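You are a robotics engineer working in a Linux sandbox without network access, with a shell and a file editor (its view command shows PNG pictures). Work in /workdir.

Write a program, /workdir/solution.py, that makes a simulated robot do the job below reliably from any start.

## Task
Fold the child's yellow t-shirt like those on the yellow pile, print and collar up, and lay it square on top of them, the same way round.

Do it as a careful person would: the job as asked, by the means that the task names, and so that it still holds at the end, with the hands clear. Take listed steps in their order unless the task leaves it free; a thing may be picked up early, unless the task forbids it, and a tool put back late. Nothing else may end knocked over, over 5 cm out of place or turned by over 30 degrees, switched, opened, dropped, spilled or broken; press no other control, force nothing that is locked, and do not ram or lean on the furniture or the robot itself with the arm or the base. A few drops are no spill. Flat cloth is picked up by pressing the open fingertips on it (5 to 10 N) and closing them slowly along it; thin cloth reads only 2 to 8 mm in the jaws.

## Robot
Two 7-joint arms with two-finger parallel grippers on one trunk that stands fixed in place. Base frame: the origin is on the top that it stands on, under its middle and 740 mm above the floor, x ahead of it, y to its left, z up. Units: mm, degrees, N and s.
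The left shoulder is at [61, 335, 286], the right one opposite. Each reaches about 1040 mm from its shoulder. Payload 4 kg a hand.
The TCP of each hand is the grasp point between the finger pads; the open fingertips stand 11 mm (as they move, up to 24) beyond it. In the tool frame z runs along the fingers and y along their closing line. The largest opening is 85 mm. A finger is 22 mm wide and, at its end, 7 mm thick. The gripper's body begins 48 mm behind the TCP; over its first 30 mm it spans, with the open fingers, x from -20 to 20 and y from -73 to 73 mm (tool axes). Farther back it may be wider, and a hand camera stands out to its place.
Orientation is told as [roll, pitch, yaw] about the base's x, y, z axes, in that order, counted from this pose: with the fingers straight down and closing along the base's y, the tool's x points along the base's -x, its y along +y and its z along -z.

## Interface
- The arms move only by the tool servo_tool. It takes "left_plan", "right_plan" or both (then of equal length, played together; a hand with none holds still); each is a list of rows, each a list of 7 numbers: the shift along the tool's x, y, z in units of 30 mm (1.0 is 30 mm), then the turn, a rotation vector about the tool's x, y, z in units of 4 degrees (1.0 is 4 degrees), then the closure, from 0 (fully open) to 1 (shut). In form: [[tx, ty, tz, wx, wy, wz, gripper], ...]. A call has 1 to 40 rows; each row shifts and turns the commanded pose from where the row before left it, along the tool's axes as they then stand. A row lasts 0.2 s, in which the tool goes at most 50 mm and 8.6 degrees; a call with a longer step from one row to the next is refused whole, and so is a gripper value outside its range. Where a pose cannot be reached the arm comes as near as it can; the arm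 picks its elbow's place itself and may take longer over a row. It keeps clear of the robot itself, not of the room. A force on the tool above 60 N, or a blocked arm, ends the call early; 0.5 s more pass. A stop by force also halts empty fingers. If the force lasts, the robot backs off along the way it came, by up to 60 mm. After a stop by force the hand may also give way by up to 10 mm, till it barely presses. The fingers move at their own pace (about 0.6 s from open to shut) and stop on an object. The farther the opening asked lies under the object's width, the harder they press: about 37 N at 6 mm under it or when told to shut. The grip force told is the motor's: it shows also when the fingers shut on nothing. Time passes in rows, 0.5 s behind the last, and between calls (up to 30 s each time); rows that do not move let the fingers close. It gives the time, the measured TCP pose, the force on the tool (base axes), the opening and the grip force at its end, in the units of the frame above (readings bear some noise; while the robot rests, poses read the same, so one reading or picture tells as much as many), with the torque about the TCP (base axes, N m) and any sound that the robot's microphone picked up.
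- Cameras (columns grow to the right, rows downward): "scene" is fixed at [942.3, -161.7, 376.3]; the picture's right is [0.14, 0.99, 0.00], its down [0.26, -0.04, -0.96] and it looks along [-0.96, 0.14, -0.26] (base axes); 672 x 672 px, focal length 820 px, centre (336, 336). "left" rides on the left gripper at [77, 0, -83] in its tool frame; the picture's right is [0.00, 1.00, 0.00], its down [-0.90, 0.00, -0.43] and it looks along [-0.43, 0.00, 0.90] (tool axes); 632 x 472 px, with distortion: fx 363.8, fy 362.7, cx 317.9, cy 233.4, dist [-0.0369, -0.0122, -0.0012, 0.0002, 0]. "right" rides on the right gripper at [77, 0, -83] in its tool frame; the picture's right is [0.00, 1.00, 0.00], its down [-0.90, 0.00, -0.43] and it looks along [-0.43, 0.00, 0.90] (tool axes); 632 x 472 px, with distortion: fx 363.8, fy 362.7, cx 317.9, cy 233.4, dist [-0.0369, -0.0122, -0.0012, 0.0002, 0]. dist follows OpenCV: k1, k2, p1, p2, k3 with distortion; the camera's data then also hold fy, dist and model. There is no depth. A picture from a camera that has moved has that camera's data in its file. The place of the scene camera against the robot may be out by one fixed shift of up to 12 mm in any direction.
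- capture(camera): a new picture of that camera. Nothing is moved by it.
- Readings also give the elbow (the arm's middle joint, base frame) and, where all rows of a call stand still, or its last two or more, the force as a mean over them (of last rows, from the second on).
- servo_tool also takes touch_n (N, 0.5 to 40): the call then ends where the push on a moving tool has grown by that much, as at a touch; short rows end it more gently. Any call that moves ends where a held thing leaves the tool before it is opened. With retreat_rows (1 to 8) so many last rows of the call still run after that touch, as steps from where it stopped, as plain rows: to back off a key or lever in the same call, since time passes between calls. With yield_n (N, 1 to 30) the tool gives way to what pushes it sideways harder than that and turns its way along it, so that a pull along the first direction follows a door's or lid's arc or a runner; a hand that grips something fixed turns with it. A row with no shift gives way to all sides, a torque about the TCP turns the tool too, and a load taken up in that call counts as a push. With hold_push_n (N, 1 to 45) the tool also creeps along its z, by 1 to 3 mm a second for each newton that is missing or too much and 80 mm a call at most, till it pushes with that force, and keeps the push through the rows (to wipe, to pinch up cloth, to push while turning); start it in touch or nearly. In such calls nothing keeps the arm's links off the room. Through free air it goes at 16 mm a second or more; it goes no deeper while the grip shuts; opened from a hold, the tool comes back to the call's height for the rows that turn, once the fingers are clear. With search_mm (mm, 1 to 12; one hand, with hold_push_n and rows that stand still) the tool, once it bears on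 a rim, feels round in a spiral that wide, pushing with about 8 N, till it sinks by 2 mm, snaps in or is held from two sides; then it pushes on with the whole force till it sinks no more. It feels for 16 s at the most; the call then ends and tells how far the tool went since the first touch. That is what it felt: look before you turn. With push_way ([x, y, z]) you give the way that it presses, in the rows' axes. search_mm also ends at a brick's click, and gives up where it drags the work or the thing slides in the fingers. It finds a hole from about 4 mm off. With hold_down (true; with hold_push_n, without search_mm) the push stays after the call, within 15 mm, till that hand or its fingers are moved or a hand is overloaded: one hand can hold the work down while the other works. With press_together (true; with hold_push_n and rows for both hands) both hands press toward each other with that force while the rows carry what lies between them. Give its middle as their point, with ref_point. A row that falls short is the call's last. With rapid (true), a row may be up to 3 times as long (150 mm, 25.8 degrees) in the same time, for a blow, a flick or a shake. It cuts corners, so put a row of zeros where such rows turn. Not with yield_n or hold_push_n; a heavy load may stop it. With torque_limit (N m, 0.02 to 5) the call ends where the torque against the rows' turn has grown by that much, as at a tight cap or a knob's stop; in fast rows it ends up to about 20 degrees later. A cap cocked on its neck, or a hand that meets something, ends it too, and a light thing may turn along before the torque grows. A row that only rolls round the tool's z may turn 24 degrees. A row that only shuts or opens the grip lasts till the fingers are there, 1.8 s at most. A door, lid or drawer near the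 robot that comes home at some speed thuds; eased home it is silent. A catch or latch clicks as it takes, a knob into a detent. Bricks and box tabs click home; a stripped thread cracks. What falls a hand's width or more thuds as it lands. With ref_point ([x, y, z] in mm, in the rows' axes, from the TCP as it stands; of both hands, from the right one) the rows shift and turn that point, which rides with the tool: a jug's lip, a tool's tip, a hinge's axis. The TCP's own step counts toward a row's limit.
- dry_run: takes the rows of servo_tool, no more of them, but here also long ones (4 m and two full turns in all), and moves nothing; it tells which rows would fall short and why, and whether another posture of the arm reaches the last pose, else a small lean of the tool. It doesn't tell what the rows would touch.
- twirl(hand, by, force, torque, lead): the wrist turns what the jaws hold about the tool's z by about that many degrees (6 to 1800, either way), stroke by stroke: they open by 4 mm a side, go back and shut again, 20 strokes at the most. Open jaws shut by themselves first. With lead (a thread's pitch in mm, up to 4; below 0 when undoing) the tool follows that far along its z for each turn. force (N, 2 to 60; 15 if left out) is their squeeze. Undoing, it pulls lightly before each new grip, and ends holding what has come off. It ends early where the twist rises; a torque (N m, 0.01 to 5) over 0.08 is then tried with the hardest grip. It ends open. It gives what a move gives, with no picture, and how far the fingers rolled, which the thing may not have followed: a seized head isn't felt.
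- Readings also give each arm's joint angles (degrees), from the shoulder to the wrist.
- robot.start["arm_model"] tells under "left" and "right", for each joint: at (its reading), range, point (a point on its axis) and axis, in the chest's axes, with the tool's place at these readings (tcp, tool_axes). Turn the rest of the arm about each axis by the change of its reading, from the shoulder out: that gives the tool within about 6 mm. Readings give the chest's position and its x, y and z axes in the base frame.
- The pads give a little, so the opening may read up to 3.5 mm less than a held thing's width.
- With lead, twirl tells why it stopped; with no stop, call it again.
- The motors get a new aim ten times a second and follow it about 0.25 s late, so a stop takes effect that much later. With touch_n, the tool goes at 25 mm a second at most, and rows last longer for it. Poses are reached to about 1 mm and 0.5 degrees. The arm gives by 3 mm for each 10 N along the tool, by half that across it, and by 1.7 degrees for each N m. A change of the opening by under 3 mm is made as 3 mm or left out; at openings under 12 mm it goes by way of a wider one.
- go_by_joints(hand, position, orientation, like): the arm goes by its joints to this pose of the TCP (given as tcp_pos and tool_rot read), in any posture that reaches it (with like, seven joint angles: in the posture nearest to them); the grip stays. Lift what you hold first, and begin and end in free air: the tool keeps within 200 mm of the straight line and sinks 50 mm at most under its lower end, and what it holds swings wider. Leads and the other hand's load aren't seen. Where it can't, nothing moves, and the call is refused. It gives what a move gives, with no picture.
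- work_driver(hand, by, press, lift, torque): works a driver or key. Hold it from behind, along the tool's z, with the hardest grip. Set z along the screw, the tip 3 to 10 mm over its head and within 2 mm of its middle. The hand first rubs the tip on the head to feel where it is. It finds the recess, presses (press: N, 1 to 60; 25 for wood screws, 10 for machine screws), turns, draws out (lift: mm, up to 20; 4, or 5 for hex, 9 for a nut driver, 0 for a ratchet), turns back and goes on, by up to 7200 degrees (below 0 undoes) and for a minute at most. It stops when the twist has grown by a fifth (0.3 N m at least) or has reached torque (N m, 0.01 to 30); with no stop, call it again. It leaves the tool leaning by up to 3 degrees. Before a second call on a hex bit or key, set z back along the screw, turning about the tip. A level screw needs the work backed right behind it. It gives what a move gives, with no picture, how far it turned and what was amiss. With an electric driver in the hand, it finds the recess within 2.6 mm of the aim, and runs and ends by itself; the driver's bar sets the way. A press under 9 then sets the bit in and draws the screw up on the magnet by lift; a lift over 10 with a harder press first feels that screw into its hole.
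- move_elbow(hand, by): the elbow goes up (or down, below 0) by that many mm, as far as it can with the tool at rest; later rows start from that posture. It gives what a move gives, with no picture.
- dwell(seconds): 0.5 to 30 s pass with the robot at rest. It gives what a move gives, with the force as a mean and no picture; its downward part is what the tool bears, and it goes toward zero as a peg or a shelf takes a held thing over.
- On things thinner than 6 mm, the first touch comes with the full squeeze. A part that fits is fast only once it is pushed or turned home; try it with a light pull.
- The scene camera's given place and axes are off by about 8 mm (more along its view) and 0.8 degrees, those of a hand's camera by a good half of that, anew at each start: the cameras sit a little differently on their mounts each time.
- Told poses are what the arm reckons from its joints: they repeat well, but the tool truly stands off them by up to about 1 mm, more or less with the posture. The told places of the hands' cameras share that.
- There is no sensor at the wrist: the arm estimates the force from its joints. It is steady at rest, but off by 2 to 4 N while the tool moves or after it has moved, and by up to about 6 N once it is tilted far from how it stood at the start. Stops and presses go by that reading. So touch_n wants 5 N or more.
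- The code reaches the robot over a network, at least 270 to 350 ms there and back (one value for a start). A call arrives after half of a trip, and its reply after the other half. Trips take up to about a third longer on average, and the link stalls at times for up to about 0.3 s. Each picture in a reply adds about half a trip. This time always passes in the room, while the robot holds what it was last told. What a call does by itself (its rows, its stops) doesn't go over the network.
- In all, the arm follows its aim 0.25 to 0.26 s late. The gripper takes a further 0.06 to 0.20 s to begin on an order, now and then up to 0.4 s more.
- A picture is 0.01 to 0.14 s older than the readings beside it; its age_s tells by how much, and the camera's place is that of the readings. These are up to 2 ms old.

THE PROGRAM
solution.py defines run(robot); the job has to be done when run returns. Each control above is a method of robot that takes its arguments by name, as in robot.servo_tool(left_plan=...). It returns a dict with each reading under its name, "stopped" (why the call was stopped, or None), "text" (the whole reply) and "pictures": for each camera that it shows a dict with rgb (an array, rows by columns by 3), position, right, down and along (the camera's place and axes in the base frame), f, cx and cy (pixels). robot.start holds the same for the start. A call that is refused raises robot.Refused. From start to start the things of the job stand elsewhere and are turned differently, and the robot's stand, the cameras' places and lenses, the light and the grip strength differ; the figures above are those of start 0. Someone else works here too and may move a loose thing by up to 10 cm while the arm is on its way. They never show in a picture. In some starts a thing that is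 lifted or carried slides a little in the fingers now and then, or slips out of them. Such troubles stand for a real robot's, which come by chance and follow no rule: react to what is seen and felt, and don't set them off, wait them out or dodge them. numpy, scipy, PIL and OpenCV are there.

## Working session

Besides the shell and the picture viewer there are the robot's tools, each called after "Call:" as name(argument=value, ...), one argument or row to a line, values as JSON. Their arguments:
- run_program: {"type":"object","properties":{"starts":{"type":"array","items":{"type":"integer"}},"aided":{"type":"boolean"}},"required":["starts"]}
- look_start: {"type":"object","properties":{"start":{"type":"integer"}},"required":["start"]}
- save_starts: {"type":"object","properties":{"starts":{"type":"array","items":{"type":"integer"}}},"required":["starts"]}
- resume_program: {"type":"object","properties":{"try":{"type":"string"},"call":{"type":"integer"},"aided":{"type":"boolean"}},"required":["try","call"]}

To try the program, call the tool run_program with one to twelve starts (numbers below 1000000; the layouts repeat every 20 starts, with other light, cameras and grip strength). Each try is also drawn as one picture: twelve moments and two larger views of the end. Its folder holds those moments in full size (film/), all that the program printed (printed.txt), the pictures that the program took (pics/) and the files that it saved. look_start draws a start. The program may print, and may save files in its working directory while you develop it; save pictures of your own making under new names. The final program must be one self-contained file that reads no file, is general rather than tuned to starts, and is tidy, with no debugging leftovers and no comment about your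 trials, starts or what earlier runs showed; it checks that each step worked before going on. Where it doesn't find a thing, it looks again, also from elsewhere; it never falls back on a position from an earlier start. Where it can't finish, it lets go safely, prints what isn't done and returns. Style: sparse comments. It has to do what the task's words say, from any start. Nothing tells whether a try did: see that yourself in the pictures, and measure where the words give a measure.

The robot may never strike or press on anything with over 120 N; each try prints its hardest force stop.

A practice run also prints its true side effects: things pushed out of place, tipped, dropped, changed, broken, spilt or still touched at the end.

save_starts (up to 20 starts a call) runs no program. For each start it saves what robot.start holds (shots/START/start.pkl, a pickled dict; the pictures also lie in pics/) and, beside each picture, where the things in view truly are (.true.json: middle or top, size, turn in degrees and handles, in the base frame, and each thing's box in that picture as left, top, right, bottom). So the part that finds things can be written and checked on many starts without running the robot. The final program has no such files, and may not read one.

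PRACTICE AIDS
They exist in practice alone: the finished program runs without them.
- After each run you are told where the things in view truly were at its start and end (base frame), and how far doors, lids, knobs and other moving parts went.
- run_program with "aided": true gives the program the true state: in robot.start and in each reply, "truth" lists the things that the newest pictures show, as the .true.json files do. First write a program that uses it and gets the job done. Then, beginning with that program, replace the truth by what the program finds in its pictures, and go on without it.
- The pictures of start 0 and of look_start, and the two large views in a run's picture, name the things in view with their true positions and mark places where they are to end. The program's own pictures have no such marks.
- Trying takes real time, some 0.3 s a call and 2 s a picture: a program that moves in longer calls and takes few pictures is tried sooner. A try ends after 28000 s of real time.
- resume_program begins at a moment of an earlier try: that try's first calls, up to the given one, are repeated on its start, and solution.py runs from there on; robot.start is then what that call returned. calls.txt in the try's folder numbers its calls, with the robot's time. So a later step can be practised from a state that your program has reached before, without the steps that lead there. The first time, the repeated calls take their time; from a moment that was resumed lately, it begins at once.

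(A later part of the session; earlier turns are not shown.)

Call:
run_program(
  starts=[701000,712001,723003,734005,745006,756007,767010,778018,789013,791011,802009,813017],
)

```text
start 701000: the program ran to its end; ended at 210 s after 85 calls; force stops 0; side effects: none; picture: runs/028_start701000/film.png
truly, at the start (base frame, mm): yellow t-shirt middle [255.0, -40.0, 2.0], its own corners (two of the hem, then the upper outer ends) [[460.0, 111.0, 2.0], [460.0, -191.0, 3.0], [154.0, -270.0, 3.0], [154.0, 190.0, 3.0]], the middle of its top edge [75.0, -40.0, 2.0], 100% lying open; folded yellow t-shirt middle [367.0, 256.0, 30.0], turned 89.0 degrees; folded yellow t-shirt middle [372.0, 250.0, 10.0], turned 86.0 degrees
truly, at the end (base frame, mm): yellow t-shirt middle [379.0, 255.0, 55.0], its own corners (two of the hem, then the upper outer ends) [[294.0, 224.0, 50.0], [316.0, 285.0, 56.0], [337.0, 217.0, 63.0], [340.0, 296.0, 57.0]], the middle of its top edge [274.0, 266.0, 42.0], 29% lying open; folded yellow t-shirt middle [367.0, 256.0, 30.0], turned 89.0 degrees; folded yellow t-shirt middle [372.0, 250.0, 10.0], turned 86.0 degrees; indigo packet middle [265.0, -560.0, 11.0], turned 98.0 degrees; brown mailer right inner wall middle [338.0, -673.0, 2.0], turned to 0.0 degrees (shut 90.0, open 0.0); brown mailer right wall top middle [338.0, -708.0, 2.0], turned to 0.0 degrees (shut 90.0, open 0.0)
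truly, parts that move: brown mailer right inner wall turns from 90 (shut) to 0 (open) degrees: 0 at the start, 0 to 0 on the way, 0 at the end; brown mailer right wall top turns from 90 (shut) to 0 (open) degrees: 0 at the start, 0 to 0 on the way, 0 at the end
The shirt lies folded on the pile.

start 712001: the program ran to its end; ended at 208 s after 86 calls; force stops 0; side effects: none; picture: runs/028_start712001/film.png
truly, at the start (base frame, mm): yellow t-shirt middle [315.0, -4.0, 2.0], its own corners (two of the hem, then the upper outer ends) [[518.0, 150.0, 2.0], [523.0, -151.0, 3.0], [218.0, -236.0, 3.0], [210.0, 224.0, 3.0]], the middle of its top edge [135.0, -7.0, 2.0], 100% lying open; folded yellow t-shirt middle [305.0, 425.0, 30.0], turned 76.0 degrees; folded yellow t-shirt middle [310.0, 418.0, 10.0], turned 73.0 degrees
truly, at the end (base frame, mm): yellow t-shirt middle [318.0, 422.0, 52.0], its own corners (two of the hem, then the upper outer ends) [[241.0, 415.0, 50.0], [261.0, 474.0, 49.0], [256.0, 394.0, 60.0], [286.0, 472.0, 55.0]], the middle of its top edge [209.0, 443.0, 42.0], 30% lying open; indigo packet middle [315.0, -460.0, 11.0], turned 98.0 degrees; brown mailer right inner wall middle [388.0, -573.0, 2.0], turned to 0.0 degrees (shut 90.0, open 0.0); brown mailer right wall top middle [388.0, -608.0, 2.0], turned to 0.0 degrees (shut 90.0, open 0.0); brown mailer right outer wall middle [388.0, -644.0, 2.0], turned to -0.0 degrees (shut 90.0, open 0.0); brown mailer right front ear middle [476.0, -655.0, 2.0], turned to -0.0 degrees (shut 90.0, open 0.0); brown mailer right back ear middle [300.0, -655.0, 2.0], turned to 0.0 degrees (shut 90.0, open 0.0)
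truly, parts that move: brown mailer right inner wall turns from 90 (shut) to 0 (open) degrees: 0 at the start, 0 to 0 on the way, 0 at the end; brown mailer right wall top turns from 90 (shut) to 0 (open) degrees: 0 at the start, 0 to 0 on the way, 0 at the end; brown mailer right outer wall turns from 90 (shut) to 0 (open) degrees: -0 at the start, -0 to -0 on the way, -0 at the end; brown mailer right front ear turns from 90 (shut) to 0 (open) degrees: -0 at the start, -0 to -0 on the way, -0 at the end; brown mailer right back ear turns from 90 (shut) to 0 (open) degrees: 0 at the start, 0 to 0 on the way, 0 at the end
The shirt lies folded on the pile.

start 723003: the program ran to its end; ended at 204 s after 83 calls; force stops 0; side effects: none; picture: runs/028_start723003/film.png
truly, at the start (base frame, mm): yellow t-shirt middle [255.0, 10.0, 2.0], its own corners (two of the hem, then the upper outer ends) [[460.0, 161.0, 2.0], [460.0, -141.0, 3.0], [154.0, -220.0, 3.0], [154.0, 240.0, 3.0]], the middle of its top edge [75.0, 10.0, 2.0], 100% lying open; folded yellow t-shirt middle [282.0, 363.0, 30.0], turned 103.0 degrees; folded yellow t-shirt middle [289.0, 359.0, 10.0], turned 100.0 degrees
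truly, at the end (base frame, mm): yellow t-shirt middle [289.0, 369.0, 52.0], its own corners (two of the hem, then the upper outer ends) [[214.0, 308.0, 46.0], [206.0, 386.0, 45.0], [249.0, 335.0, 57.0], [240.0, 402.0, 59.0]], the middle of its top edge [187.0, 357.0, 42.0], 30% lying open; folded yellow t-shirt middle [282.0, 363.0, 30.0], turned 103.0 degrees; folded yellow t-shirt middle [289.0, 359.0, 10.0], turned 100.0 degrees; indigo packet middle [265.0, -510.0, 11.0], turned 98.0 degrees; brown mailer right inner wall middle [338.0, -623.0, 2.0], turned to 0.0 degrees (shut 90.0, open 0.0); brown mailer right wall top middle [338.0, -658.0, 2.0], turned to 0.0 degrees (shut 90.0, open 0.0); brown mailer right front ear middle [426.0, -705.0, 2.0], turned to -0.0 degrees (shut 90.0, open 0.0); brown mailer right outer wall middle [338.0, -694.0, 2.0], turned to -0.0 degrees (shut 90.0, open 0.0)
truly, parts that move: brown mailer right inner wall turns from 90 (shut) to 0 (open) degrees: 0 at the start, 0 to 0 on the way, 0 at the end; brown mailer right wall top turns from 90 (shut) to 0 (open) degrees: 0 at the start, 0 to 0 on the way, 0 at the end; brown mailer right front ear turns from 90 (shut) to 0 (open) degrees: -0 at the start, -0 to -0 on the way, -0 at the end; brown mailer right outer wall turns from 90 (shut) to 0 (open) degrees: -0 at the start, -0 to -0 on the way, -0 at the end
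The shirt lies folded on the pile.

start 734005: the program ran to its end; ended at 206 s after 83 calls; force stops 0; side effects: none; picture: runs/028_start734005/film.png
truly, at the start (base frame, mm): yellow t-shirt middle [255.0, 10.0, 2.0], its own corners (two of the hem, then the upper outer ends) [[460.0, 161.0, 2.0], [460.0, -141.0, 3.0], [154.0, -220.0, 3.0], [154.0, 240.0, 3.0]], the middle of its top edge [75.0, 10.0, 2.0], 100% lying open; folded yellow t-shirt middle [283.0, 353.0, 30.0], turned 100.0 degrees; folded yellow t-shirt middle [290.0, 349.0, 10.0], turned 97.0 degrees
truly, at the end (base frame, mm): yellow t-shirt middle [286.0, 358.0, 51.0], its own corners (two of the hem, then the upper outer ends) [[209.0, 303.0, 48.0], [206.0, 383.0, 48.0], [239.0, 323.0, 53.0], [245.0, 394.0, 56.0]], the middle of its top edge [183.0, 346.0, 41.0], 30% lying open; folded yellow t-shirt middle [283.0, 353.0, 30.0], turned 100.0 degrees; folded yellow t-shirt middle [290.0, 349.0, 10.0], turned 97.0 degrees; indigo packet middle [265.0, -510.0, 11.0], turned 98.0 degrees; brown mailer right inner wall middle [338.0, -623.0, 2.0], turned to 0.0 degrees (shut 90.0, open 0.0); brown mailer right wall top middle [338.0, -658.0, 2.0], turned to 0.0 degrees (shut 90.0, open 0.0); brown mailer right front ear middle [426.0, -705.0, 2.0], turned to -0.0 degrees (shut 90.0, open 0.0); brown mailer right outer wall middle [338.0, -694.0, 2.0], turned to -0.0 degrees (shut 90.0, open 0.0)
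truly, parts that move: brown mailer right inner wall turns from 90 (shut) to 0 (open) degrees: 0 at the start, 0 to 0 on the way, 0 at the end; brown mailer right wall top turns from 90 (shut) to 0 (open) degrees: 0 at the start, 0 to 0 on the way, 0 at the end; brown mailer right front ear turns from 90 (shut) to 0 (open) degrees: -0 at the start, -0 to -0 on the way, -0 at the end; brown mailer right outer wall turns from 90 (shut) to 0 (open) degrees: -0 at the start, -0 to -0 on the way, -0 at the end
The shirt lies folded on the pile.

start 745006: the program ran to its end; ended at 231 s after 94 calls; force stops 0; side effects: none; picture: runs/028_start745006/film.png
truly, at the start (base frame, mm): yellow t-shirt middle [319.0, -50.0, 2.0], its own corners (two of the hem, then the upper outer ends) [[534.0, 87.0, 2.0], [513.0, -214.0, 3.0], [203.0, -272.0, 3.0], [234.0, 187.0, 3.0]], the middle of its top edge [140.0, -37.0, 2.0], 100% lying open; folded yellow t-shirt middle [394.0, 356.0, 30.0], turned 68.0 degrees; folded yellow t-shirt middle [398.0, 349.0, 10.0], turned 66.0 degrees
truly, at the end (base frame, mm): yellow t-shirt middle [402.0, 357.0, 54.0], its own corners (two of the hem, then the upper outer ends) [[322.0, 355.0, 45.0], [355.0, 410.0, 48.0], [346.0, 348.0, 64.0], [380.0, 405.0, 64.0]], the middle of its top edge [305.0, 406.0, 41.0], 30% lying open; folded yellow t-shirt middle [394.0, 356.0, 30.0], turned 68.0 degrees; folded yellow t-shirt middle [398.0, 349.0, 10.0], turned 66.0 degrees; indigo packet middle [315.0, -510.0, 11.0], turned 98.0 degrees; brown mailer right inner wall middle [388.0, -623.0, 2.0], turned to 0.0 degrees (shut 90.0, open 0.0); brown mailer right wall top middle [388.0, -658.0, 2.0], turned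 to 0.0 degrees (shut 90.0, open 0.0); brown mailer right outer wall middle [388.0, -694.0, 2.0], turned to -0.0 degrees (shut 90.0, open 0.0); brown mailer right front ear middle [476.0, -705.0, 2.0], turned to -0.0 degrees (shut 90.0, open 0.0); brown mailer right back ear middle [300.0, -705.0, 2.0], turned to 0.0 degrees (shut 90.0, open 0.0)
truly, parts that move: brown mailer right inner wall turns from 90 (shut) to 0 (open) degrees: 0 at the start, 0 to 0 on the way, 0 at the end; brown mailer right wall top turns from 90 (shut) to 0 (open) degrees: 0 at the start, 0 to 0 on the way, 0 at the end; brown mailer right outer wall turns from 90 (shut) to 0 (open) degrees: -0 at the start, -0 to -0 on the way, -0 at the end; brown mailer right front ear turns from 90 (shut) to 0 (open) degrees: -0 at the start, -0 to -0 on the way, -0 at the end; brown mailer right back ear turns from 90 (shut) to 0 (open) degrees: 0 at the start, 0 to 0 on the way, 0 at the end
The shirt lies folded on the pile.

start 756007: the program ran to its end; ended at 235 s after 94 calls; force stops 0; side effects: none; picture: runs/028_start756007/film.png
truly, at the start (base frame, mm): yellow t-shirt middle [340.0, 2.0, 2.0], its own corners (two of the hem, then the upper outer ends) [[546.0, 151.0, 2.0], [544.0, -150.0, 3.0], [237.0, -227.0, 3.0], [241.0, 233.0, 3.0]], the middle of its top edge [160.0, 4.0, 2.0], 100% lying open; folded yellow t-shirt middle [416.0, 368.0, 30.0], turned 99.0 degrees; folded yellow t-shirt middle [423.0, 364.0, 10.0], turned 97.0 degrees
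truly, at the end (base frame, mm): yellow t-shirt middle [424.0, 371.0, 52.0], its own corners (two of the hem, then the upper outer ends) [[345.0, 321.0, 51.0], [337.0, 400.0, 52.0], [379.0, 331.0, 56.0], [377.0, 402.0, 51.0]], the middle of its top edge [324.0, 354.0, 46.0], 29% lying open; folded yellow t-shirt middle [417.0, 369.0, 30.0], turned 99.0 degrees; folded yellow t-shirt middle [423.0, 364.0, 10.0], turned 97.0 degrees; indigo packet middle [315.0, -460.0, 11.0], turned 98.0 degrees; brown mailer right inner wall middle [388.0, -573.0, 2.0], turned to 0.0 degrees (shut 90.0, open 0.0); brown mailer right wall top middle [388.0, -608.0, 2.0], turned to 0.0 degrees (shut 90.0, open 0.0); brown mailer right outer wall middle [388.0, -644.0, 2.0], turned to -0.0 degrees (shut 90.0, open 0.0); brown mailer right front ear middle [476.0, -655.0, 2.0], turned to -0.0 degrees (shut 90.0, open 0.0); brown mailer right back ear middle [300.0, -655.0, 2.0], turned to 0.0 degrees (shut 90.0, open 0.0)
truly, parts that move: brown mailer right inner wall turns from 90 (shut) to 0 (open) degrees: 0 at the start, 0 to 0 on the way, 0 at the end; brown mailer right wall top turns from 90 (shut) to 0 (open) degrees: 0 at the start, 0 to 0 on the way, 0 at the end; brown mailer right outer wall turns from 90 (shut) to 0 (open) degrees: -0 at the start, -0 to -0 on the way, -0 at the end; brown mailer right front ear turns from 90 (shut) to 0 (open) degrees: -0 at the start, -0 to -0 on the way, -0 at the end; brown mailer right back ear turns from 90 (shut) to 0 (open) degrees: 0 at the start, 0 to 0 on the way, 0 at the end
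The shirt lies folded on the pile.

start 767010: the program ran to its end; ended at 214 s after 86 calls; force stops 0; side effects: none; picture: runs/028_start767010/film.png
truly, at the start (base frame, mm): yellow t-shirt middle [255.0, 60.0, 2.0], its own corners (two of the hem, then the upper outer ends) [[460.0, 211.0, 2.0], [460.0, -91.0, 3.0], [154.0, -170.0, 3.0], [154.0, 290.0, 3.0]], the middle of its top edge [75.0, 60.0, 2.0], 100% lying open; folded yellow t-shirt middle [304.0, 421.0, 30.0], turned 74.0 degrees; folded yellow t-shirt middle [308.0, 414.0, 10.0], turned 71.0 degrees
truly, at the end (base frame, mm): yellow t-shirt middle [308.0, 424.0, 52.0], its own corners (two of the hem, then the upper outer ends) [[217.0, 408.0, 46.0], [248.0, 479.0, 51.0], [251.0, 413.0, 55.0], [272.0, 473.0, 59.0]], the middle of its top edge [213.0, 465.0, 42.0], 30% lying open; indigo packet middle [265.0, -460.0, 11.0], turned 98.0 degrees; brown mailer right inner wall middle [338.0, -573.0, 2.0], turned to 0.0 degrees (shut 90.0, open 0.0); brown mailer right wall top middle [338.0, -608.0, 2.0], turned to 0.0 degrees (shut 90.0, open 0.0); brown mailer right front ear middle [426.0, -655.0, 2.0], turned to -0.0 degrees (shut 90.0, open 0.0); brown mailer right outer wall middle [338.0, -644.0, 2.0], turned to -0.0 degrees (shut 90.0, open 0.0); brown mailer right back ear middle [250.0, -655.0, 2.0], turned to 0.0 degrees (shut 90.0, open 0.0)
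truly, parts that move: brown mailer right inner wall turns from 90 (shut) to 0 (open) degrees: 0 at the start, 0 to 0 on the way, 0 at the end; brown mailer right wall top turns from 90 (shut) to 0 (open) degrees: 0 at the start, 0 to 0 on the way, 0 at the end; brown mailer right front ear turns from 90 (shut) to 0 (open) degrees: -0 at the start, -0 to -0 on the way, -0 at the end; brown mailer right outer wall turns from 90 (shut) to 0 (open) degrees: -0 at the start, -0 to -0 on the way, -0 at the end; brown mailer right back ear turns from 90 (shut) to 0 (open) degrees: 0 at the start, 0 to 0 on the way, 0 at the end
The shirt lies folded on the pile.

start 778018: the program ran to its end; ended at 207 s after 87 calls; force stops 0; side effects: none; picture: runs/028_start778018/film.png
truly, at the start (base frame, mm): yellow t-shirt middle [305.0, -90.0, 2.0], its own corners (two of the hem, then the upper outer ends) [[510.0, 61.0, 2.0], [510.0, -241.0, 3.0], [204.0, -320.0, 3.0], [204.0, 140.0, 3.0]], the middle of its top edge [125.0, -90.0, 2.0], 100% lying open; folded yellow t-shirt middle [417.0, 229.0, 30.0], turned 97.0 degrees; folded yellow t-shirt middle [423.0, 225.0, 10.0], turned 94.0 degrees
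truly, at the end (base frame, mm): yellow t-shirt middle [427.0, 232.0, 54.0], its own corners (two of the hem, then the upper outer ends) [[344.0, 201.0, 51.0], [350.0, 257.0, 47.0], [397.0, 181.0, 61.0], [373.0, 275.0, 59.0]], the middle of its top edge [325.0, 222.0, 42.0], 28% lying open; folded yellow t-shirt middle [417.0, 230.0, 30.0], turned 97.0 degrees; folded yellow t-shirt middle [423.0, 225.0, 10.0], turned 94.0 degrees; indigo packet middle [315.0, -610.0, 11.0], turned 98.0 degrees; brown mailer right inner wall middle [388.0, -723.0, 2.0], turned to 0.0 degrees (shut 90.0, open 0.0)
truly, parts that move: brown mailer right inner wall turns from 90 (shut) to 0 (open) degrees: 0 at the start, 0 to 0 on the way, 0 at the end
The shirt lies folded on the pile.

start 789013: the program ran to its end; ended at 205 s after 83 calls; force stops 0; side effects: none; picture: runs/028_start789013/film.png
truly, at the start (base frame, mm): yellow t-shirt middle [305.0, 10.0, 2.0], its own corners (two of the hem, then the upper outer ends) [[510.0, 161.0, 2.0], [510.0, -141.0, 3.0], [204.0, -220.0, 3.0], [204.0, 240.0, 3.0]], the middle of its top edge [125.0, 10.0, 2.0], 100% lying open; folded yellow t-shirt middle [395.0, 359.0, 30.0], turned 73.0 degrees; folded yellow t-shirt middle [399.0, 352.0, 10.0], turned 71.0 degrees
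truly, at the end (base frame, mm): yellow t-shirt middle [403.0, 361.0, 52.0], its own corners (two of the hem, then the upper outer ends) [[318.0, 357.0, 47.0], [341.0, 432.0, 46.0], [337.0, 359.0, 54.0], [364.0, 404.0, 50.0]], the middle of its top edge [306.0, 389.0, 42.0], 31% lying open; folded yellow t-shirt middle [396.0, 359.0, 30.0], turned 73.0 degrees; folded yellow t-shirt middle [400.0, 352.0, 10.0], turned 71.0 degrees; indigo packet middle [315.0, -510.0, 11.0], turned 98.0 degrees; brown mailer right inner wall middle [388.0, -623.0, 2.0], turned to 0.0 degrees (shut 90.0, open 0.0); brown mailer right wall top middle [388.0, -658.0, 2.0], turned to 0.0 degrees (shut 90.0, open 0.0); brown mailer right outer wall middle [388.0, -694.0, 2.0], turned to -0.0 degrees (shut 90.0, open 0.0); brown mailer right front ear middle [476.0, -705.0, 2.0], turned to -0.0 degrees (shut 90.0, open 0.0); brown mailer right back ear middle [300.0, -705.0, 2.0], turned to 0.0 degrees (shut 90.0, open 0.0)
truly, parts that move: brown mailer right inner wall turns from 90 (shut) to 0 (open) degrees: 0 at the start, 0 to 0 on the way, 0 at the end; brown mailer right wall top turns from 90 (shut) to 0 (open) degrees: 0 at the start, 0 to 0 on the way, 0 at the end; brown mailer right outer wall turns from 90 (shut) to 0 (open) degrees: -0 at the start, -0 to -0 on the way, -0 at the end; brown mailer right front ear turns from 90 (shut) to 0 (open) degrees: -0 at the start, -0 to -0 on the way, -0 at the end; brown mailer right back ear turns from 90 (shut) to 0 (open) degrees: 0 at the start, 0 to 0 on the way, 0 at the end
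The shirt lies folded on the pile.

start 791011: the program ran to its end; ended at 224 s after 85 calls; force stops 0; side effects: none; picture: runs/028_start791011/film.png
truly, at the start (base frame, mm): yellow t-shirt middle [255.0, 110.0, 2.0], its own corners (two of the hem, then the upper outer ends) [[460.0, 261.0, 2.0], [460.0, -41.0, 3.0], [154.0, -120.0, 3.0], [154.0, 340.0, 3.0]], the middle of its top edge [75.0, 110.0, 2.0], 100% lying open; folded yellow t-shirt middle [351.0, 400.0, 30.0], turned 93.0 degrees; folded yellow t-shirt middle [357.0, 394.0, 10.0], turned 90.0 degrees
truly, at the end (base frame, mm): yellow t-shirt middle [365.0, 400.0, 52.0], its own corners (two of the hem, then the upper outer ends) [[286.0, 369.0, 46.0], [285.0, 423.0, 49.0], [327.0, 360.0, 61.0], [323.0, 442.0, 53.0]], the middle of its top edge [259.0, 394.0, 42.0], 29% lying open; folded yellow t-shirt middle [351.0, 400.0, 30.0], turned 93.0 degrees; folded yellow t-shirt middle [357.0, 394.0, 10.0], turned 90.0 degrees; indigo packet middle [265.0, -410.0, 11.0], turned 98.0 degrees; brown mailer right inner wall middle [338.0, -523.0, 2.0], turned to 0.0 degrees (shut 90.0, open 0.0); brown mailer right wall top middle [338.0, -558.0, 2.0], turned to 0.0 degrees (shut 90.0, open 0.0); brown mailer right front ear middle [426.0, -605.0, 2.0], turned to -0.0 degrees (shut 90.0, open 0.0); brown mailer right outer wall middle [338.0, -594.0, 2.0], turned to -0.0 degrees (shut 90.0, open 0.0); brown mailer right back ear middle [250.0, -605.0, 2.0], turned to 0.0 degrees (shut 90.0, open 0.0); brown mailer front wall middle [427.0, -720.0, 2.0], turned to 0.0 degrees (shut 90.0, open 0.0); brown mailer right lid wing middle [161.0, -614.0, 2.0], turned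 to 0.0 degrees (shut 90.0, open 0.0); brown mailer middle [338.0, -720.0, 2.0], turned 90.0 degrees
truly, parts that move: brown mailer right inner wall turns from 90 (shut) to 0 (open) degrees: 0 at the start, 0 to 0 on the way, 0 at the end; brown mailer right wall top turns from 90 (shut) to 0 (open) degrees: 0 at the start, 0 to 0 on the way, 0 at the end; brown mailer right front ear turns from 90 (shut) to 0 (open) degrees: -0 at the start, -0 to -0 on the way, -0 at the end; brown mailer right outer wall turns from 90 (shut) to 0 (open) degrees: -0 at the start, -0 to -0 on the way, -0 at the end; brown mailer right back ear turns from 90 (shut) to 0 (open) degrees: 0 at the start, 0 to 0 on the way, 0 at the end; brown mailer front wall turns from 90 (shut) to 0 (open) degrees: 0 at the start, 0 to 0 on the way, 0 at the end; brown mailer right lid wing turns from 90 (shut) to 0 (open) degrees: 0 at the start, 0 to 0 on the way, 0 at the end
The shirt lies folded on the pile.

start 802009: the program ran to its end; ended at 210 s after 83 calls; force stops 0; side effects: none; picture: runs/028_start802009/film.png
truly, at the start (base frame, mm): yellow t-shirt middle [255.0, 10.0, 2.0], its own corners (two of the hem, then the upper outer ends) [[460.0, 161.0, 2.0], [460.0, -141.0, 3.0], [154.0, -220.0, 3.0], [154.0, 240.0, 3.0]], the middle of its top edge [75.0, 10.0, 2.0], 100% lying open; folded yellow t-shirt middle [359.0, 349.0, 30.0], turned 102.0 degrees; folded yellow t-shirt middle [367.0, 344.0, 10.0], turned 99.0 degrees
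truly, at the end (base frame, mm): yellow t-shirt middle [371.0, 352.0, 53.0], its own corners (two of the hem, then the upper outer ends) [[296.0, 303.0, 45.0], [289.0, 368.0, 46.0], [342.0, 296.0, 62.0], [333.0, 386.0, 61.0]], the middle of its top edge [270.0, 326.0, 42.0], 29% lying open; folded yellow t-shirt middle [360.0, 349.0, 30.0], turned 102.0 degrees; folded yellow t-shirt middle [367.0, 344.0, 10.0], turned 99.0 degrees; indigo packet middle [265.0, -510.0, 11.0], turned 98.0 degrees; brown mailer right inner wall middle [338.0, -623.0, 2.0], turned to 0.0 degrees (shut 90.0, open 0.0); brown mailer right wall top middle [338.0, -658.0, 2.0], turned to 0.0 degrees (shut 90.0, open 0.0); brown mailer right front ear middle [426.0, -705.0, 2.0], turned to -0.0 degrees (shut 90.0, open 0.0); brown mailer right outer wall middle [338.0, -694.0, 2.0], turned to -0.0 degrees (shut 90.0, open 0.0)
truly, parts that move: brown mailer right inner wall turns from 90 (shut) to 0 (open) degrees: 0 at the start, 0 to 0 on the way, 0 at the end; brown mailer right wall top turns from 90 (shut) to 0 (open) degrees: 0 at the start, 0 to 0 on the way, 0 at the end; brown mailer right front ear turns from 90 (shut) to 0 (open) degrees: -0 at the start, -0 to -0 on the way, -0 at the end; brown mailer right outer wall turns from 90 (shut) to 0 (open) degrees: -0 at the start, -0 to -0 on the way, -0 at the end
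The shirt lies folded on the pile.

start 813017: the program ran to its end; ended at 206 s after 83 calls; force stops 0; side effects: none; picture: runs/028_start813017/film.png
truly, at the start (base frame, mm): yellow t-shirt middle [255.0, 10.0, 2.0], its own corners (two of the hem, then the upper outer ends) [[460.0, 161.0, 2.0], [460.0, -141.0, 3.0], [154.0, -220.0, 3.0], [154.0, 240.0, 3.0]], the middle of its top edge [75.0, 10.0, 2.0], 100% lying open; folded yellow t-shirt middle [364.0, 332.0, 30.0], turned 86.0 degrees; folded yellow t-shirt middle [369.0, 326.0, 10.0], turned 83.0 degrees
truly, at the end (base frame, mm): yellow t-shirt middle [378.0, 330.0, 52.0], its own corners (two of the hem, then the upper outer ends) [[296.0, 314.0, 52.0], [298.0, 377.0, 48.0], [323.0, 294.0, 58.0], [346.0, 377.0, 50.0]], the middle of its top edge [275.0, 330.0, 42.0], 29% lying open; folded yellow t-shirt middle [364.0, 332.0, 30.0], turned 86.0 degrees; folded yellow t-shirt middle [369.0, 326.0, 10.0], turned 83.0 degrees; indigo packet middle [265.0, -510.0, 11.0], turned 98.0 degrees; brown mailer right inner wall middle [338.0, -623.0, 2.0], turned to 0.0 degrees (shut 90.0, open 0.0); brown mailer right wall top middle [338.0, -658.0, 2.0], turned to 0.0 degrees (shut 90.0, open 0.0); brown mailer right front ear middle [426.0, -705.0, 2.0], turned to -0.0 degrees (shut 90.0, open 0.0); brown mailer right outer wall middle [338.0, -694.0, 2.0], turned to -0.0 degrees (shut 90.0, open 0.0)
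truly, parts that move: brown mailer right inner wall turns from 90 (shut) to 0 (open) degrees: 0 at the start, 0 to 0 on the way, 0 at the end; brown mailer right wall top turns from 90 (shut) to 0 (open) degrees: 0 at the start, 0 to 0 on the way, 0 at the end; brown mailer right front ear turns from 90 (shut) to 0 (open) degrees: -0 at the start, -0 to -0 on the way, -0 at the end; brown mailer right outer wall turns from 90 (shut) to 0 (open) degrees: -0 at the start, -0 to -0 on the way, -0 at the end
The shirt lies folded on the pile.
```

```bash
cd /workdir && python dev/edges2.py runs/028_* ; python dev/ends.py v/a.jpg 4 1.3 runs/028_*
```

```text
701000  collar   4.0 fold   6.0 left   0.2 right  -4.2 | length +10.0 width  -4.0 | out of own side:  5.0  2.0
712001  collar   6.7 fold   7.3 left  -0.6 right  -1.4 | length +14.0 width  -2.0 | out of own side:  4.0  3.0
723003  collar   8.1 fold   3.9 left  12.3 right  -6.3 | length +12.0 width  +6.0 | out of own side:  7.0  3.0
734005  collar   9.4 fold  -0.4 left  14.3 right  -4.3 | length  +9.0 width +10.0 | out of own side:  9.0  4.0
745006  collar   8.4 fold   0.6 left   3.5 right  -5.5 | length  +9.0 width  -2.0 | out of own side:  3.0  4.0
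756007  collar   4.4 fold   2.6 left   9.4 right   3.6 | length  +7.0 width +13.0 | out of own side: 10.0  7.0
767010  collar  13.4 fold   2.6 left  14.4 right  -3.4 | length +16.0 width +11.0 | out of own side:  9.0  3.0
778018  collar   5.4 fold   6.6 left   0.3 right  -4.3 | length +12.0 width  -4.0 | out of own side:  6.0  4.0
789013  collar   2.7 fold   3.3 left  15.1 right  -0.1 | length  +6.0 width +15.0 | out of own side: 11.0  5.0
791011  collar   5.1 fold  10.9 left   0.7 right   0.3 | length +16.0 width  +1.0 | out of own side:  5.0  2.0
802009  collar   8.0 fold   7.0 left   0.7 right  -0.7 | length +15.0 width  +0.0 | out of own side:  2.0  4.0
813017  collar   2.6 fold   9.4 left  -0.2 right   2.2 | length +12.0 width  +2.0 | out of own side:  3.0  4.0
mean [ 6.5  5.   5.8 -2.  11.5  3.8  6.2  3.8]
min  [ 2.6 -0.4 -0.6 -6.3  6.  -4.   2.   2. ]
max  [13.4 10.9 15.1  3.6 16.  15.  11.   7. ]
```

View /workdir/v/a.jpg

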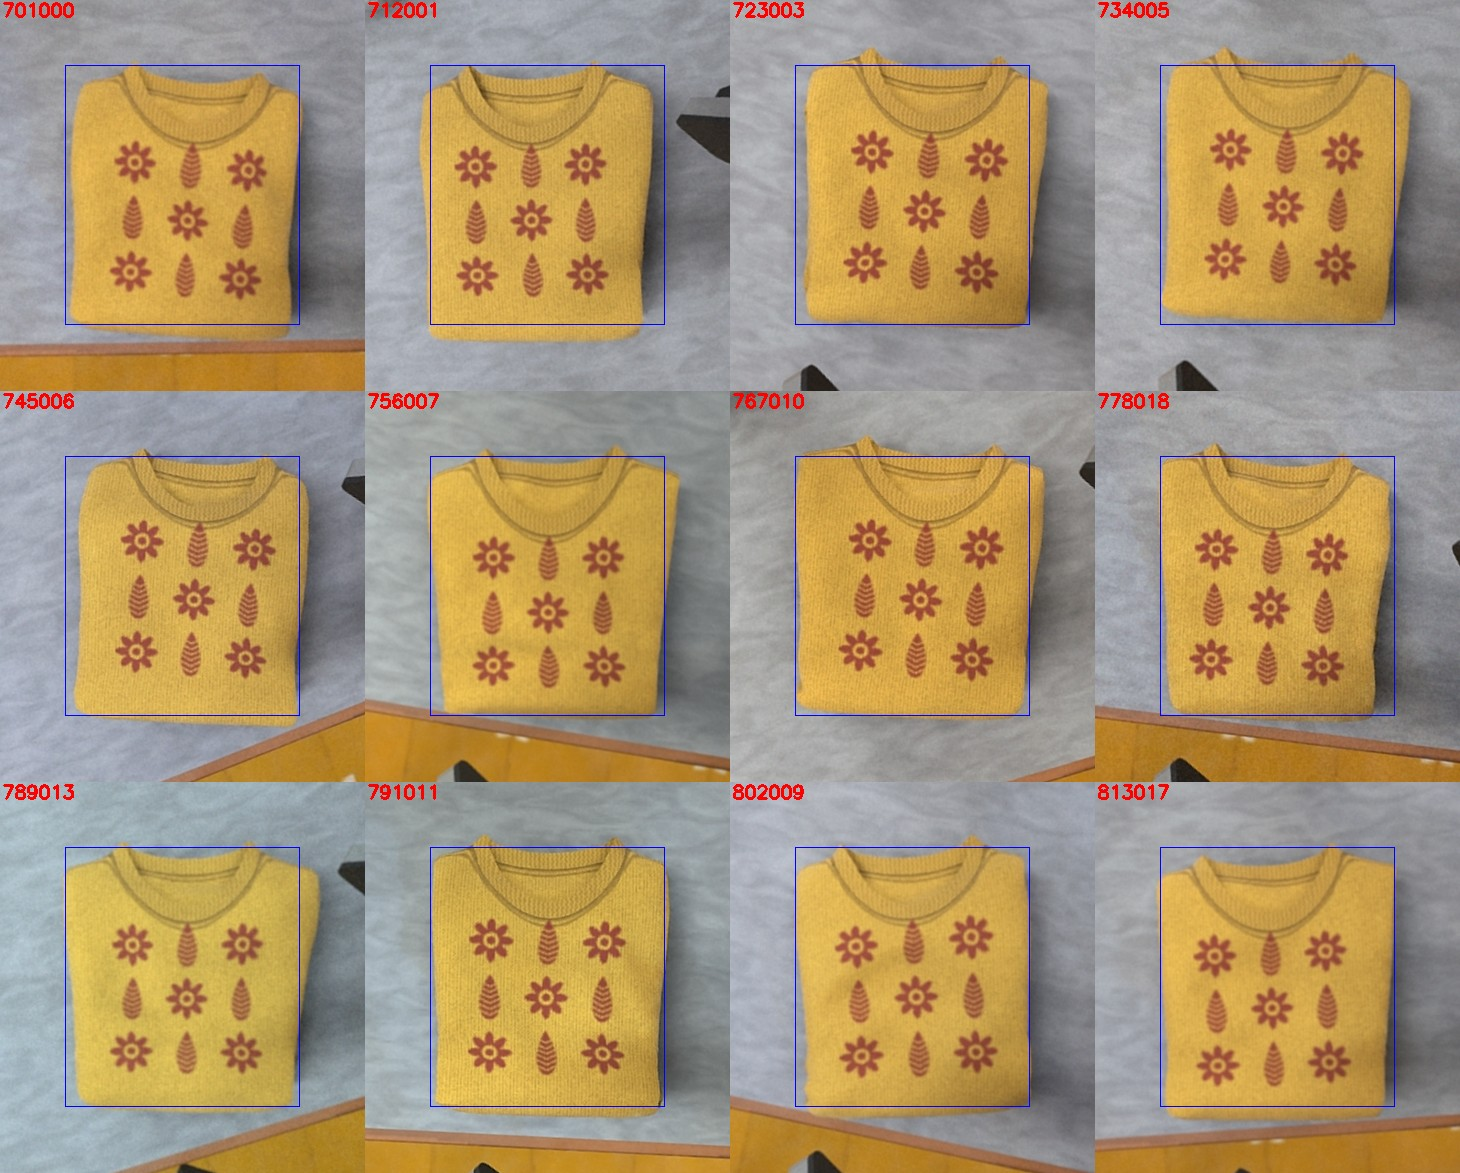

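Call:
run_program(
  starts=[824002,835004,846008,857012,868014,879015,881016,892019],
)

```text
start 824002: the program ran to its end; ended at 206 s after 83 calls; force stops 0; side effects: none; picture: runs/029_start824002/film.png
truly, at the start (base frame, mm): yellow t-shirt middle [255.0, 10.0, 2.0], its own corners (two of the hem, then the upper outer ends) [[460.0, 161.0, 2.0], [460.0, -141.0, 3.0], [154.0, -220.0, 3.0], [154.0, 240.0, 3.0]], the middle of its top edge [75.0, 10.0, 2.0], 100% lying open; folded yellow t-shirt middle [357.0, 339.0, 30.0], turned 88.0 degrees; folded yellow t-shirt middle [363.0, 333.0, 10.0], turned 85.0 degrees
truly, at the end (base frame, mm): yellow t-shirt middle [367.0, 340.0, 52.0], its own corners (two of the hem, then the upper outer ends) [[281.0, 307.0, 46.0], [294.0, 364.0, 51.0], [327.0, 315.0, 54.0], [326.0, 384.0, 57.0]], the middle of its top edge [261.0, 350.0, 42.0], 29% lying open; folded yellow t-shirt middle [357.0, 339.0, 30.0], turned 88.0 degrees; folded yellow t-shirt middle [363.0, 333.0, 10.0], turned 85.0 degrees; indigo packet middle [265.0, -510.0, 11.0], turned 98.0 degrees; brown mailer right inner wall middle [338.0, -623.0, 2.0], turned to 0.0 degrees (shut 90.0, open 0.0); brown mailer right wall top middle [338.0, -658.0, 2.0], turned to 0.0 degrees (shut 90.0, open 0.0); brown mailer right front ear middle [426.0, -705.0, 2.0], turned to -0.0 degrees (shut 90.0, open 0.0); brown mailer right outer wall middle [338.0, -694.0, 2.0], turned to -0.0 degrees (shut 90.0, open 0.0)
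truly, parts that move: brown mailer right inner wall turns from 90 (shut) to 0 (open) degrees: 0 at the start, 0 to 0 on the way, 0 at the end; brown mailer right wall top turns from 90 (shut) to 0 (open) degrees: 0 at the start, 0 to 0 on the way, 0 at the end; brown mailer right front ear turns from 90 (shut) to 0 (open) degrees: -0 at the start, -0 to -0 on the way, -0 at the end; brown mailer right outer wall turns from 90 (shut) to 0 (open) degrees: -0 at the start, -0 to -0 on the way, -0 at the end
The shirt lies folded on the pile.

start 835004: the program ran to its end; ended at 207 s after 83 calls; force stops 0; side effects: none; picture: runs/029_start835004/film.png
truly, at the start (base frame, mm): yellow t-shirt middle [255.0, 10.0, 2.0], its own corners (two of the hem, then the upper outer ends) [[460.0, 161.0, 2.0], [460.0, -141.0, 3.0], [154.0, -220.0, 3.0], [154.0, 240.0, 3.0]], the middle of its top edge [75.0, 10.0, 2.0], 100% lying open; folded yellow t-shirt middle [361.0, 334.0, 30.0], turned 98.0 degrees; folded yellow t-shirt middle [368.0, 329.0, 10.0], turned 96.0 degrees
truly, at the end (base frame, mm): yellow t-shirt middle [367.0, 332.0, 51.0], its own corners (two of the hem, then the upper outer ends) [[284.0, 294.0, 47.0], [275.0, 365.0, 49.0], [335.0, 282.0, 58.0], [311.0, 356.0, 48.0]], the middle of its top edge [270.0, 306.0, 43.0], 30% lying open; folded yellow t-shirt middle [362.0, 334.0, 30.0], turned 98.0 degrees; folded yellow t-shirt middle [368.0, 329.0, 10.0], turned 96.0 degrees; indigo packet middle [265.0, -510.0, 11.0], turned 98.0 degrees; brown mailer right inner wall middle [338.0, -623.0, 2.0], turned to 0.0 degrees (shut 90.0, open 0.0); brown mailer right wall top middle [338.0, -658.0, 2.0], turned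 to 0.0 degrees (shut 90.0, open 0.0); brown mailer right front ear middle [426.0, -705.0, 2.0], turned to -0.0 degrees (shut 90.0, open 0.0); brown mailer right outer wall middle [338.0, -694.0, 2.0], turned to -0.0 degrees (shut 90.0, open 0.0)
truly, parts that move: brown mailer right inner wall turns from 90 (shut) to 0 (open) degrees: 0 at the start, 0 to 0 on the way, 0 at the end; brown mailer right wall top turns from 90 (shut) to 0 (open) degrees: 0 at the start, 0 to 0 on the way, 0 at the end; brown mailer right front ear turns from 90 (shut) to 0 (open) degrees: -0 at the start, -0 to -0 on the way, -0 at the end; brown mailer right outer wall turns from 90 (shut) to 0 (open) degrees: -0 at the start, -0 to -0 on the way, -0 at the end
The shirt lies folded on the pile.

start 846008: the program ran to its end; ended at 200 s after 85 calls; force stops 0; side effects: none; picture: runs/029_start846008/film.png
truly, at the start (base frame, mm): yellow t-shirt middle [305.0, 10.0, 2.0], its own corners (two of the hem, then the upper outer ends) [[510.0, 161.0, 2.0], [510.0, -141.0, 3.0], [204.0, -220.0, 3.0], [204.0, 240.0, 3.0]], the middle of its top edge [125.0, 10.0, 2.0], 100% lying open; folded yellow t-shirt middle [419.0, 268.0, 30.0], turned 90.0 degrees; folded yellow t-shirt middle [425.0, 262.0, 10.0], turned 87.0 degrees
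truly, at the end (base frame, mm): yellow t-shirt middle [432.0, 271.0, 54.0], its own corners (two of the hem, then the upper outer ends) [[351.0, 251.0, 48.0], [360.0, 305.0, 54.0], [389.0, 244.0, 61.0], [396.0, 321.0, 60.0]], the middle of its top edge [327.0, 276.0, 42.0], 29% lying open; folded yellow t-shirt middle [419.0, 268.0, 30.0], turned 90.0 degrees; folded yellow t-shirt middle [425.0, 262.0, 10.0], turned 87.0 degrees; indigo packet middle [315.0, -510.0, 11.0], turned 98.0 degrees; brown mailer right inner wall middle [388.0, -623.0, 2.0], turned to 0.0 degrees (shut 90.0, open 0.0); brown mailer right wall top middle [388.0, -658.0, 2.0], turned to 0.0 degrees (shut 90.0, open 0.0); brown mailer right outer wall middle [388.0, -694.0, 2.0], turned to -0.0 degrees (shut 90.0, open 0.0); brown mailer right front ear middle [476.0, -705.0, 2.0], turned to -0.0 degrees (shut 90.0, open 0.0); brown mailer right back ear middle [300.0, -705.0, 2.0], turned to 0.0 degrees (shut 90.0, open 0.0)
truly, parts that move: brown mailer right inner wall turns from 90 (shut) to 0 (open) degrees: 0 at the start, 0 to 0 on the way, 0 at the end; brown mailer right wall top turns from 90 (shut) to 0 (open) degrees: 0 at the start, 0 to 0 on the way, 0 at the end; brown mailer right outer wall turns from 90 (shut) to 0 (open) degrees: -0 at the start, -0 to -0 on the way, -0 at the end; brown mailer right front ear turns from 90 (shut) to 0 (open) degrees: -0 at the start, -0 to -0 on the way, -0 at the end; brown mailer right back ear turns from 90 (shut) to 0 (open) degrees: 0 at the start, 0 to 0 on the way, 0 at the end
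The shirt lies folded on the pile.

start 857012: the program ran to its end; ended at 215 s after 87 calls; force stops 0; side effects: none; picture: runs/029_start857012/film.png
truly, at the start (base frame, mm): yellow t-shirt middle [269.0, -92.0, 2.0], its own corners (two of the hem, then the upper outer ends) [[479.0, 52.0, 2.0], [469.0, -249.0, 3.0], [160.0, -318.0, 3.0], [176.0, 142.0, 3.0]], the middle of its top edge [89.0, -86.0, 2.0], 100% lying open; folded yellow t-shirt middle [358.0, 305.0, 30.0], turned 85.0 degrees; folded yellow t-shirt middle [364.0, 299.0, 10.0], turned 83.0 degrees; indigo packet middle [315.0, -560.0, 11.0], turned 98.0 degrees
truly, at the end (base frame, mm): yellow t-shirt middle [365.0, 305.0, 52.0], its own corners (two of the hem, then the upper outer ends) [[279.0, 294.0, 49.0], [289.0, 350.0, 47.0], [313.0, 267.0, 55.0], [322.0, 342.0, 54.0]], the middle of its top edge [262.0, 305.0, 42.0], 29% lying open; indigo packet middle [315.0, -560.0, 11.0], turned 98.0 degrees; brown mailer right inner wall middle [388.0, -673.0, 2.0], turned to 0.0 degrees (shut 90.0, open 0.0); brown mailer right wall top middle [388.0, -708.0, 2.0], turned to 0.0 degrees (shut 90.0, open 0.0)
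truly, parts that move: brown mailer right lid wing turns from 90 (shut) to 0 (open) degrees: 0 at the start, 0 to 0 on the way, 0 at the end; brown mailer right inner wall turns from 90 (shut) to 0 (open) degrees: 0 at the start, 0 to 0 on the way, 0 at the end; brown mailer right wall top turns from 90 (shut) to 0 (open) degrees: 0 at the start, 0 to 0 on the way, 0 at the end
The shirt lies folded on the pile.

start 868014: the program ran to its end; ended at 200 s after 83 calls; force stops 0; side effects: none; picture: runs/029_start868014/film.png
truly, at the start (base frame, mm): yellow t-shirt middle [305.0, 10.0, 2.0], its own corners (two of the hem, then the upper outer ends) [[510.0, 161.0, 2.0], [510.0, -141.0, 3.0], [204.0, -220.0, 3.0], [204.0, 240.0, 3.0]], the middle of its top edge [125.0, 10.0, 2.0], 100% lying open; folded yellow t-shirt middle [410.0, 355.0, 30.0], turned 104.0 degrees; folded yellow t-shirt middle [417.0, 351.0, 10.0], turned 101.0 degrees; indigo packet middle [315.0, -510.0, 11.0], turned 98.0 degrees
truly, at the end (base frame, mm): yellow t-shirt middle [418.0, 357.0, 51.0], its own corners (two of the hem, then the upper outer ends) [[349.0, 297.0, 46.0], [333.0, 371.0, 48.0], [372.0, 315.0, 55.0], [366.0, 385.0, 54.0]], the middle of its top edge [315.0, 335.0, 42.0], 30% lying open; folded yellow t-shirt middle [410.0, 355.0, 30.0], turned 104.0 degrees; folded yellow t-shirt middle [418.0, 351.0, 10.0], turned 101.0 degrees; indigo packet middle [315.0, -510.0, 11.0], turned 98.0 degrees; brown mailer right inner wall middle [388.0, -623.0, 2.0], turned to 0.0 degrees (shut 90.0, open 0.0); brown mailer right wall top middle [388.0, -658.0, 2.0], turned to 0.0 degrees (shut 90.0, open 0.0); brown mailer right outer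 wall middle [388.0, -694.0, 2.0], turned to -0.0 degrees (shut 90.0, open 0.0); brown mailer right front ear middle [476.0, -705.0, 2.0], turned to -0.0 degrees (shut 90.0, open 0.0); brown mailer right back ear middle [300.0, -705.0, 2.0], turned to 0.0 degrees (shut 90.0, open 0.0)
truly, parts that move: brown mailer right inner wall turns from 90 (shut) to 0 (open) degrees: 0 at the start, 0 to 0 on the way, 0 at the end; brown mailer right wall top turns from 90 (shut) to 0 (open) degrees: 0 at the start, 0 to 0 on the way, 0 at the end; brown mailer right outer wall turns from 90 (shut) to 0 (open) degrees: -0 at the start, -0 to -0 on the way, -0 at the end; brown mailer right front ear turns from 90 (shut) to 0 (open) degrees: -0 at the start, -0 to -0 on the way, -0 at the end; brown mailer right back ear turns from 90 (shut) to 0 (open) degrees: 0 at the start, 0 to 0 on the way, 0 at the end
The shirt lies folded on the pile.

start 879015: the program ran to its end; ended at 201 s after 83 calls; force stops 0; side effects: none; picture: runs/029_start879015/film.png
truly, at the start (base frame, mm): yellow t-shirt middle [255.0, 10.0, 2.0], its own corners (two of the hem, then the upper outer ends) [[460.0, 161.0, 2.0], [460.0, -141.0, 3.0], [154.0, -220.0, 3.0], [154.0, 240.0, 3.0]], the middle of its top edge [75.0, 10.0, 2.0], 100% lying open; folded yellow t-shirt middle [363.0, 282.0, 30.0], turned 100.0 degrees; folded yellow t-shirt middle [370.0, 277.0, 10.0], turned 98.0 degrees; indigo packet middle [265.0, -510.0, 11.0], turned 98.0 degrees
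truly, at the end (base frame, mm): yellow t-shirt middle [365.0, 287.0, 52.0], its own corners (two of the hem, then the upper outer ends) [[290.0, 231.0, 46.0], [286.0, 322.0, 47.0], [319.0, 254.0, 61.0], [315.0, 318.0, 54.0]], the middle of its top edge [262.0, 275.0, 41.0], 30% lying open; folded yellow t-shirt middle [363.0, 282.0, 30.0], turned 100.0 degrees; folded yellow t-shirt middle [370.0, 277.0, 10.0], turned 98.0 degrees; indigo packet middle [265.0, -510.0, 11.0], turned 98.0 degrees; brown mailer right inner wall middle [338.0, -623.0, 2.0], turned to 0.0 degrees (shut 90.0, open 0.0); brown mailer right wall top middle [338.0, -658.0, 2.0], turned to 0.0 degrees (shut 90.0, open 0.0); brown mailer right front ear middle [426.0, -705.0, 2.0], turned to -0.0 degrees (shut 90.0, open 0.0); brown mailer right outer wall middle [338.0, -694.0, 2.0], turned to -0.0 degrees (shut 90.0, open 0.0)
truly, parts that move: brown mailer right inner wall turns from 90 (shut) to 0 (open) degrees: 0 at the start, 0 to 0 on the way, 0 at the end; brown mailer right wall top turns from 90 (shut) to 0 (open) degrees: 0 at the start, 0 to 0 on the way, 0 at the end; brown mailer right front ear turns from 90 (shut) to 0 (open) degrees: -0 at the start, -0 to -0 on the way, -0 at the end; brown mailer right outer wall turns from 90 (shut) to 0 (open) degrees: -0 at the start, -0 to -0 on the way, -0 at the end
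The shirt lies folded on the pile.

start 881016: the program ran to its end; ended at 228 s after 83 calls; force stops 0; side effects: none; picture: runs/029_start881016/film.png
truly, at the start (base frame, mm): yellow t-shirt middle [305.0, 60.0, 2.0], its own corners (two of the hem, then the upper outer ends) [[510.0, 211.0, 2.0], [510.0, -91.0, 3.0], [204.0, -170.0, 3.0], [204.0, 290.0, 3.0]], the middle of its top edge [125.0, 60.0, 2.0], 100% lying open; folded yellow t-shirt middle [379.0, 393.0, 30.0], turned 86.0 degrees; folded yellow t-shirt middle [385.0, 387.0, 10.0], turned 84.0 degrees
truly, at the end (base frame, mm): yellow t-shirt middle [386.0, 391.0, 53.0], its own corners (two of the hem, then the upper outer ends) [[311.0, 364.0, 45.0], [326.0, 432.0, 50.0], [324.0, 370.0, 57.0], [346.0, 421.0, 58.0]], the middle of its top edge [281.0, 389.0, 42.0], 30% lying open; folded yellow t-shirt middle [379.0, 393.0, 30.0], turned 86.0 degrees; folded yellow t-shirt middle [385.0, 387.0, 10.0], turned 84.0 degrees; indigo packet middle [315.0, -460.0, 11.0], turned 98.0 degrees; brown mailer right inner wall middle [388.0, -573.0, 2.0], turned to 0.0 degrees (shut 90.0, open 0.0); brown mailer right wall top middle [388.0, -608.0, 2.0], turned to 0.0 degrees (shut 90.0, open 0.0); brown mailer right outer wall middle [388.0, -644.0, 2.0], turned to -0.0 degrees (shut 90.0, open 0.0); brown mailer right front ear middle [476.0, -655.0, 2.0], turned to -0.0 degrees (shut 90.0, open 0.0); brown mailer right back ear middle [300.0, -655.0, 2.0], turned to 0.0 degrees (shut 90.0, open 0.0)
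truly, parts that move: brown mailer right inner wall turns from 90 (shut) to 0 (open) degrees: 0 at the start, 0 to 0 on the way, 0 at the end; brown mailer right wall top turns from 90 (shut) to 0 (open) degrees: 0 at the start, 0 to 0 on the way, 0 at the end; brown mailer right outer wall turns from 90 (shut) to 0 (open) degrees: -0 at the start, -0 to -0 on the way, -0 at the end; brown mailer right front ear turns from 90 (shut) to 0 (open) degrees: -0 at the start, -0 to -0 on the way, -0 at the end; brown mailer right back ear turns from 90 (shut) to 0 (open) degrees: 0 at the start, 0 to 0 on the way, 0 at the end
The shirt lies folded on the pile.

start 892019: the program ran to its end; ended at 235 s after 92 calls; force stops 0; side effects: none; picture: runs/029_start892019/film.png
truly, at the start (base frame, mm): yellow t-shirt middle [255.0, -40.0, 2.0], its own corners (two of the hem, then the upper outer ends) [[460.0, 111.0, 2.0], [460.0, -191.0, 3.0], [154.0, -270.0, 3.0], [154.0, 190.0, 3.0]], the middle of its top edge [75.0, -40.0, 2.0], 100% lying open; folded yellow t-shirt middle [342.0, 262.0, 30.0], turned 99.0 degrees; folded yellow t-shirt middle [349.0, 257.0, 10.0], turned 97.0 degrees; indigo packet middle [265.0, -560.0, 11.0], turned 98.0 degrees
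truly, at the end (base frame, mm): yellow t-shirt middle [351.0, 267.0, 54.0], its own corners (two of the hem, then the upper outer ends) [[267.0, 236.0, 48.0], [282.0, 297.0, 58.0], [323.0, 217.0, 58.0], [306.0, 294.0, 66.0]], the middle of its top edge [248.0, 255.0, 42.0], 28% lying open; folded yellow t-shirt middle [342.0, 262.0, 30.0], turned 99.0 degrees; folded yellow t-shirt middle [349.0, 257.0, 10.0], turned 97.0 degrees; indigo packet middle [265.0, -560.0, 11.0], turned 98.0 degrees; brown mailer right inner wall middle [338.0, -673.0, 2.0], turned to 0.0 degrees (shut 90.0, open 0.0); brown mailer right wall top middle [338.0, -708.0, 2.0], turned to 0.0 degrees (shut 90.0, open 0.0)
truly, parts that move: brown mailer right inner wall turns from 90 (shut) to 0 (open) degrees: 0 at the start, 0 to 0 on the way, 0 at the end; brown mailer right wall top turns from 90 (shut) to 0 (open) degrees: 0 at the start, 0 to 0 on the way, 0 at the end
The shirt lies folded on the pile.
```

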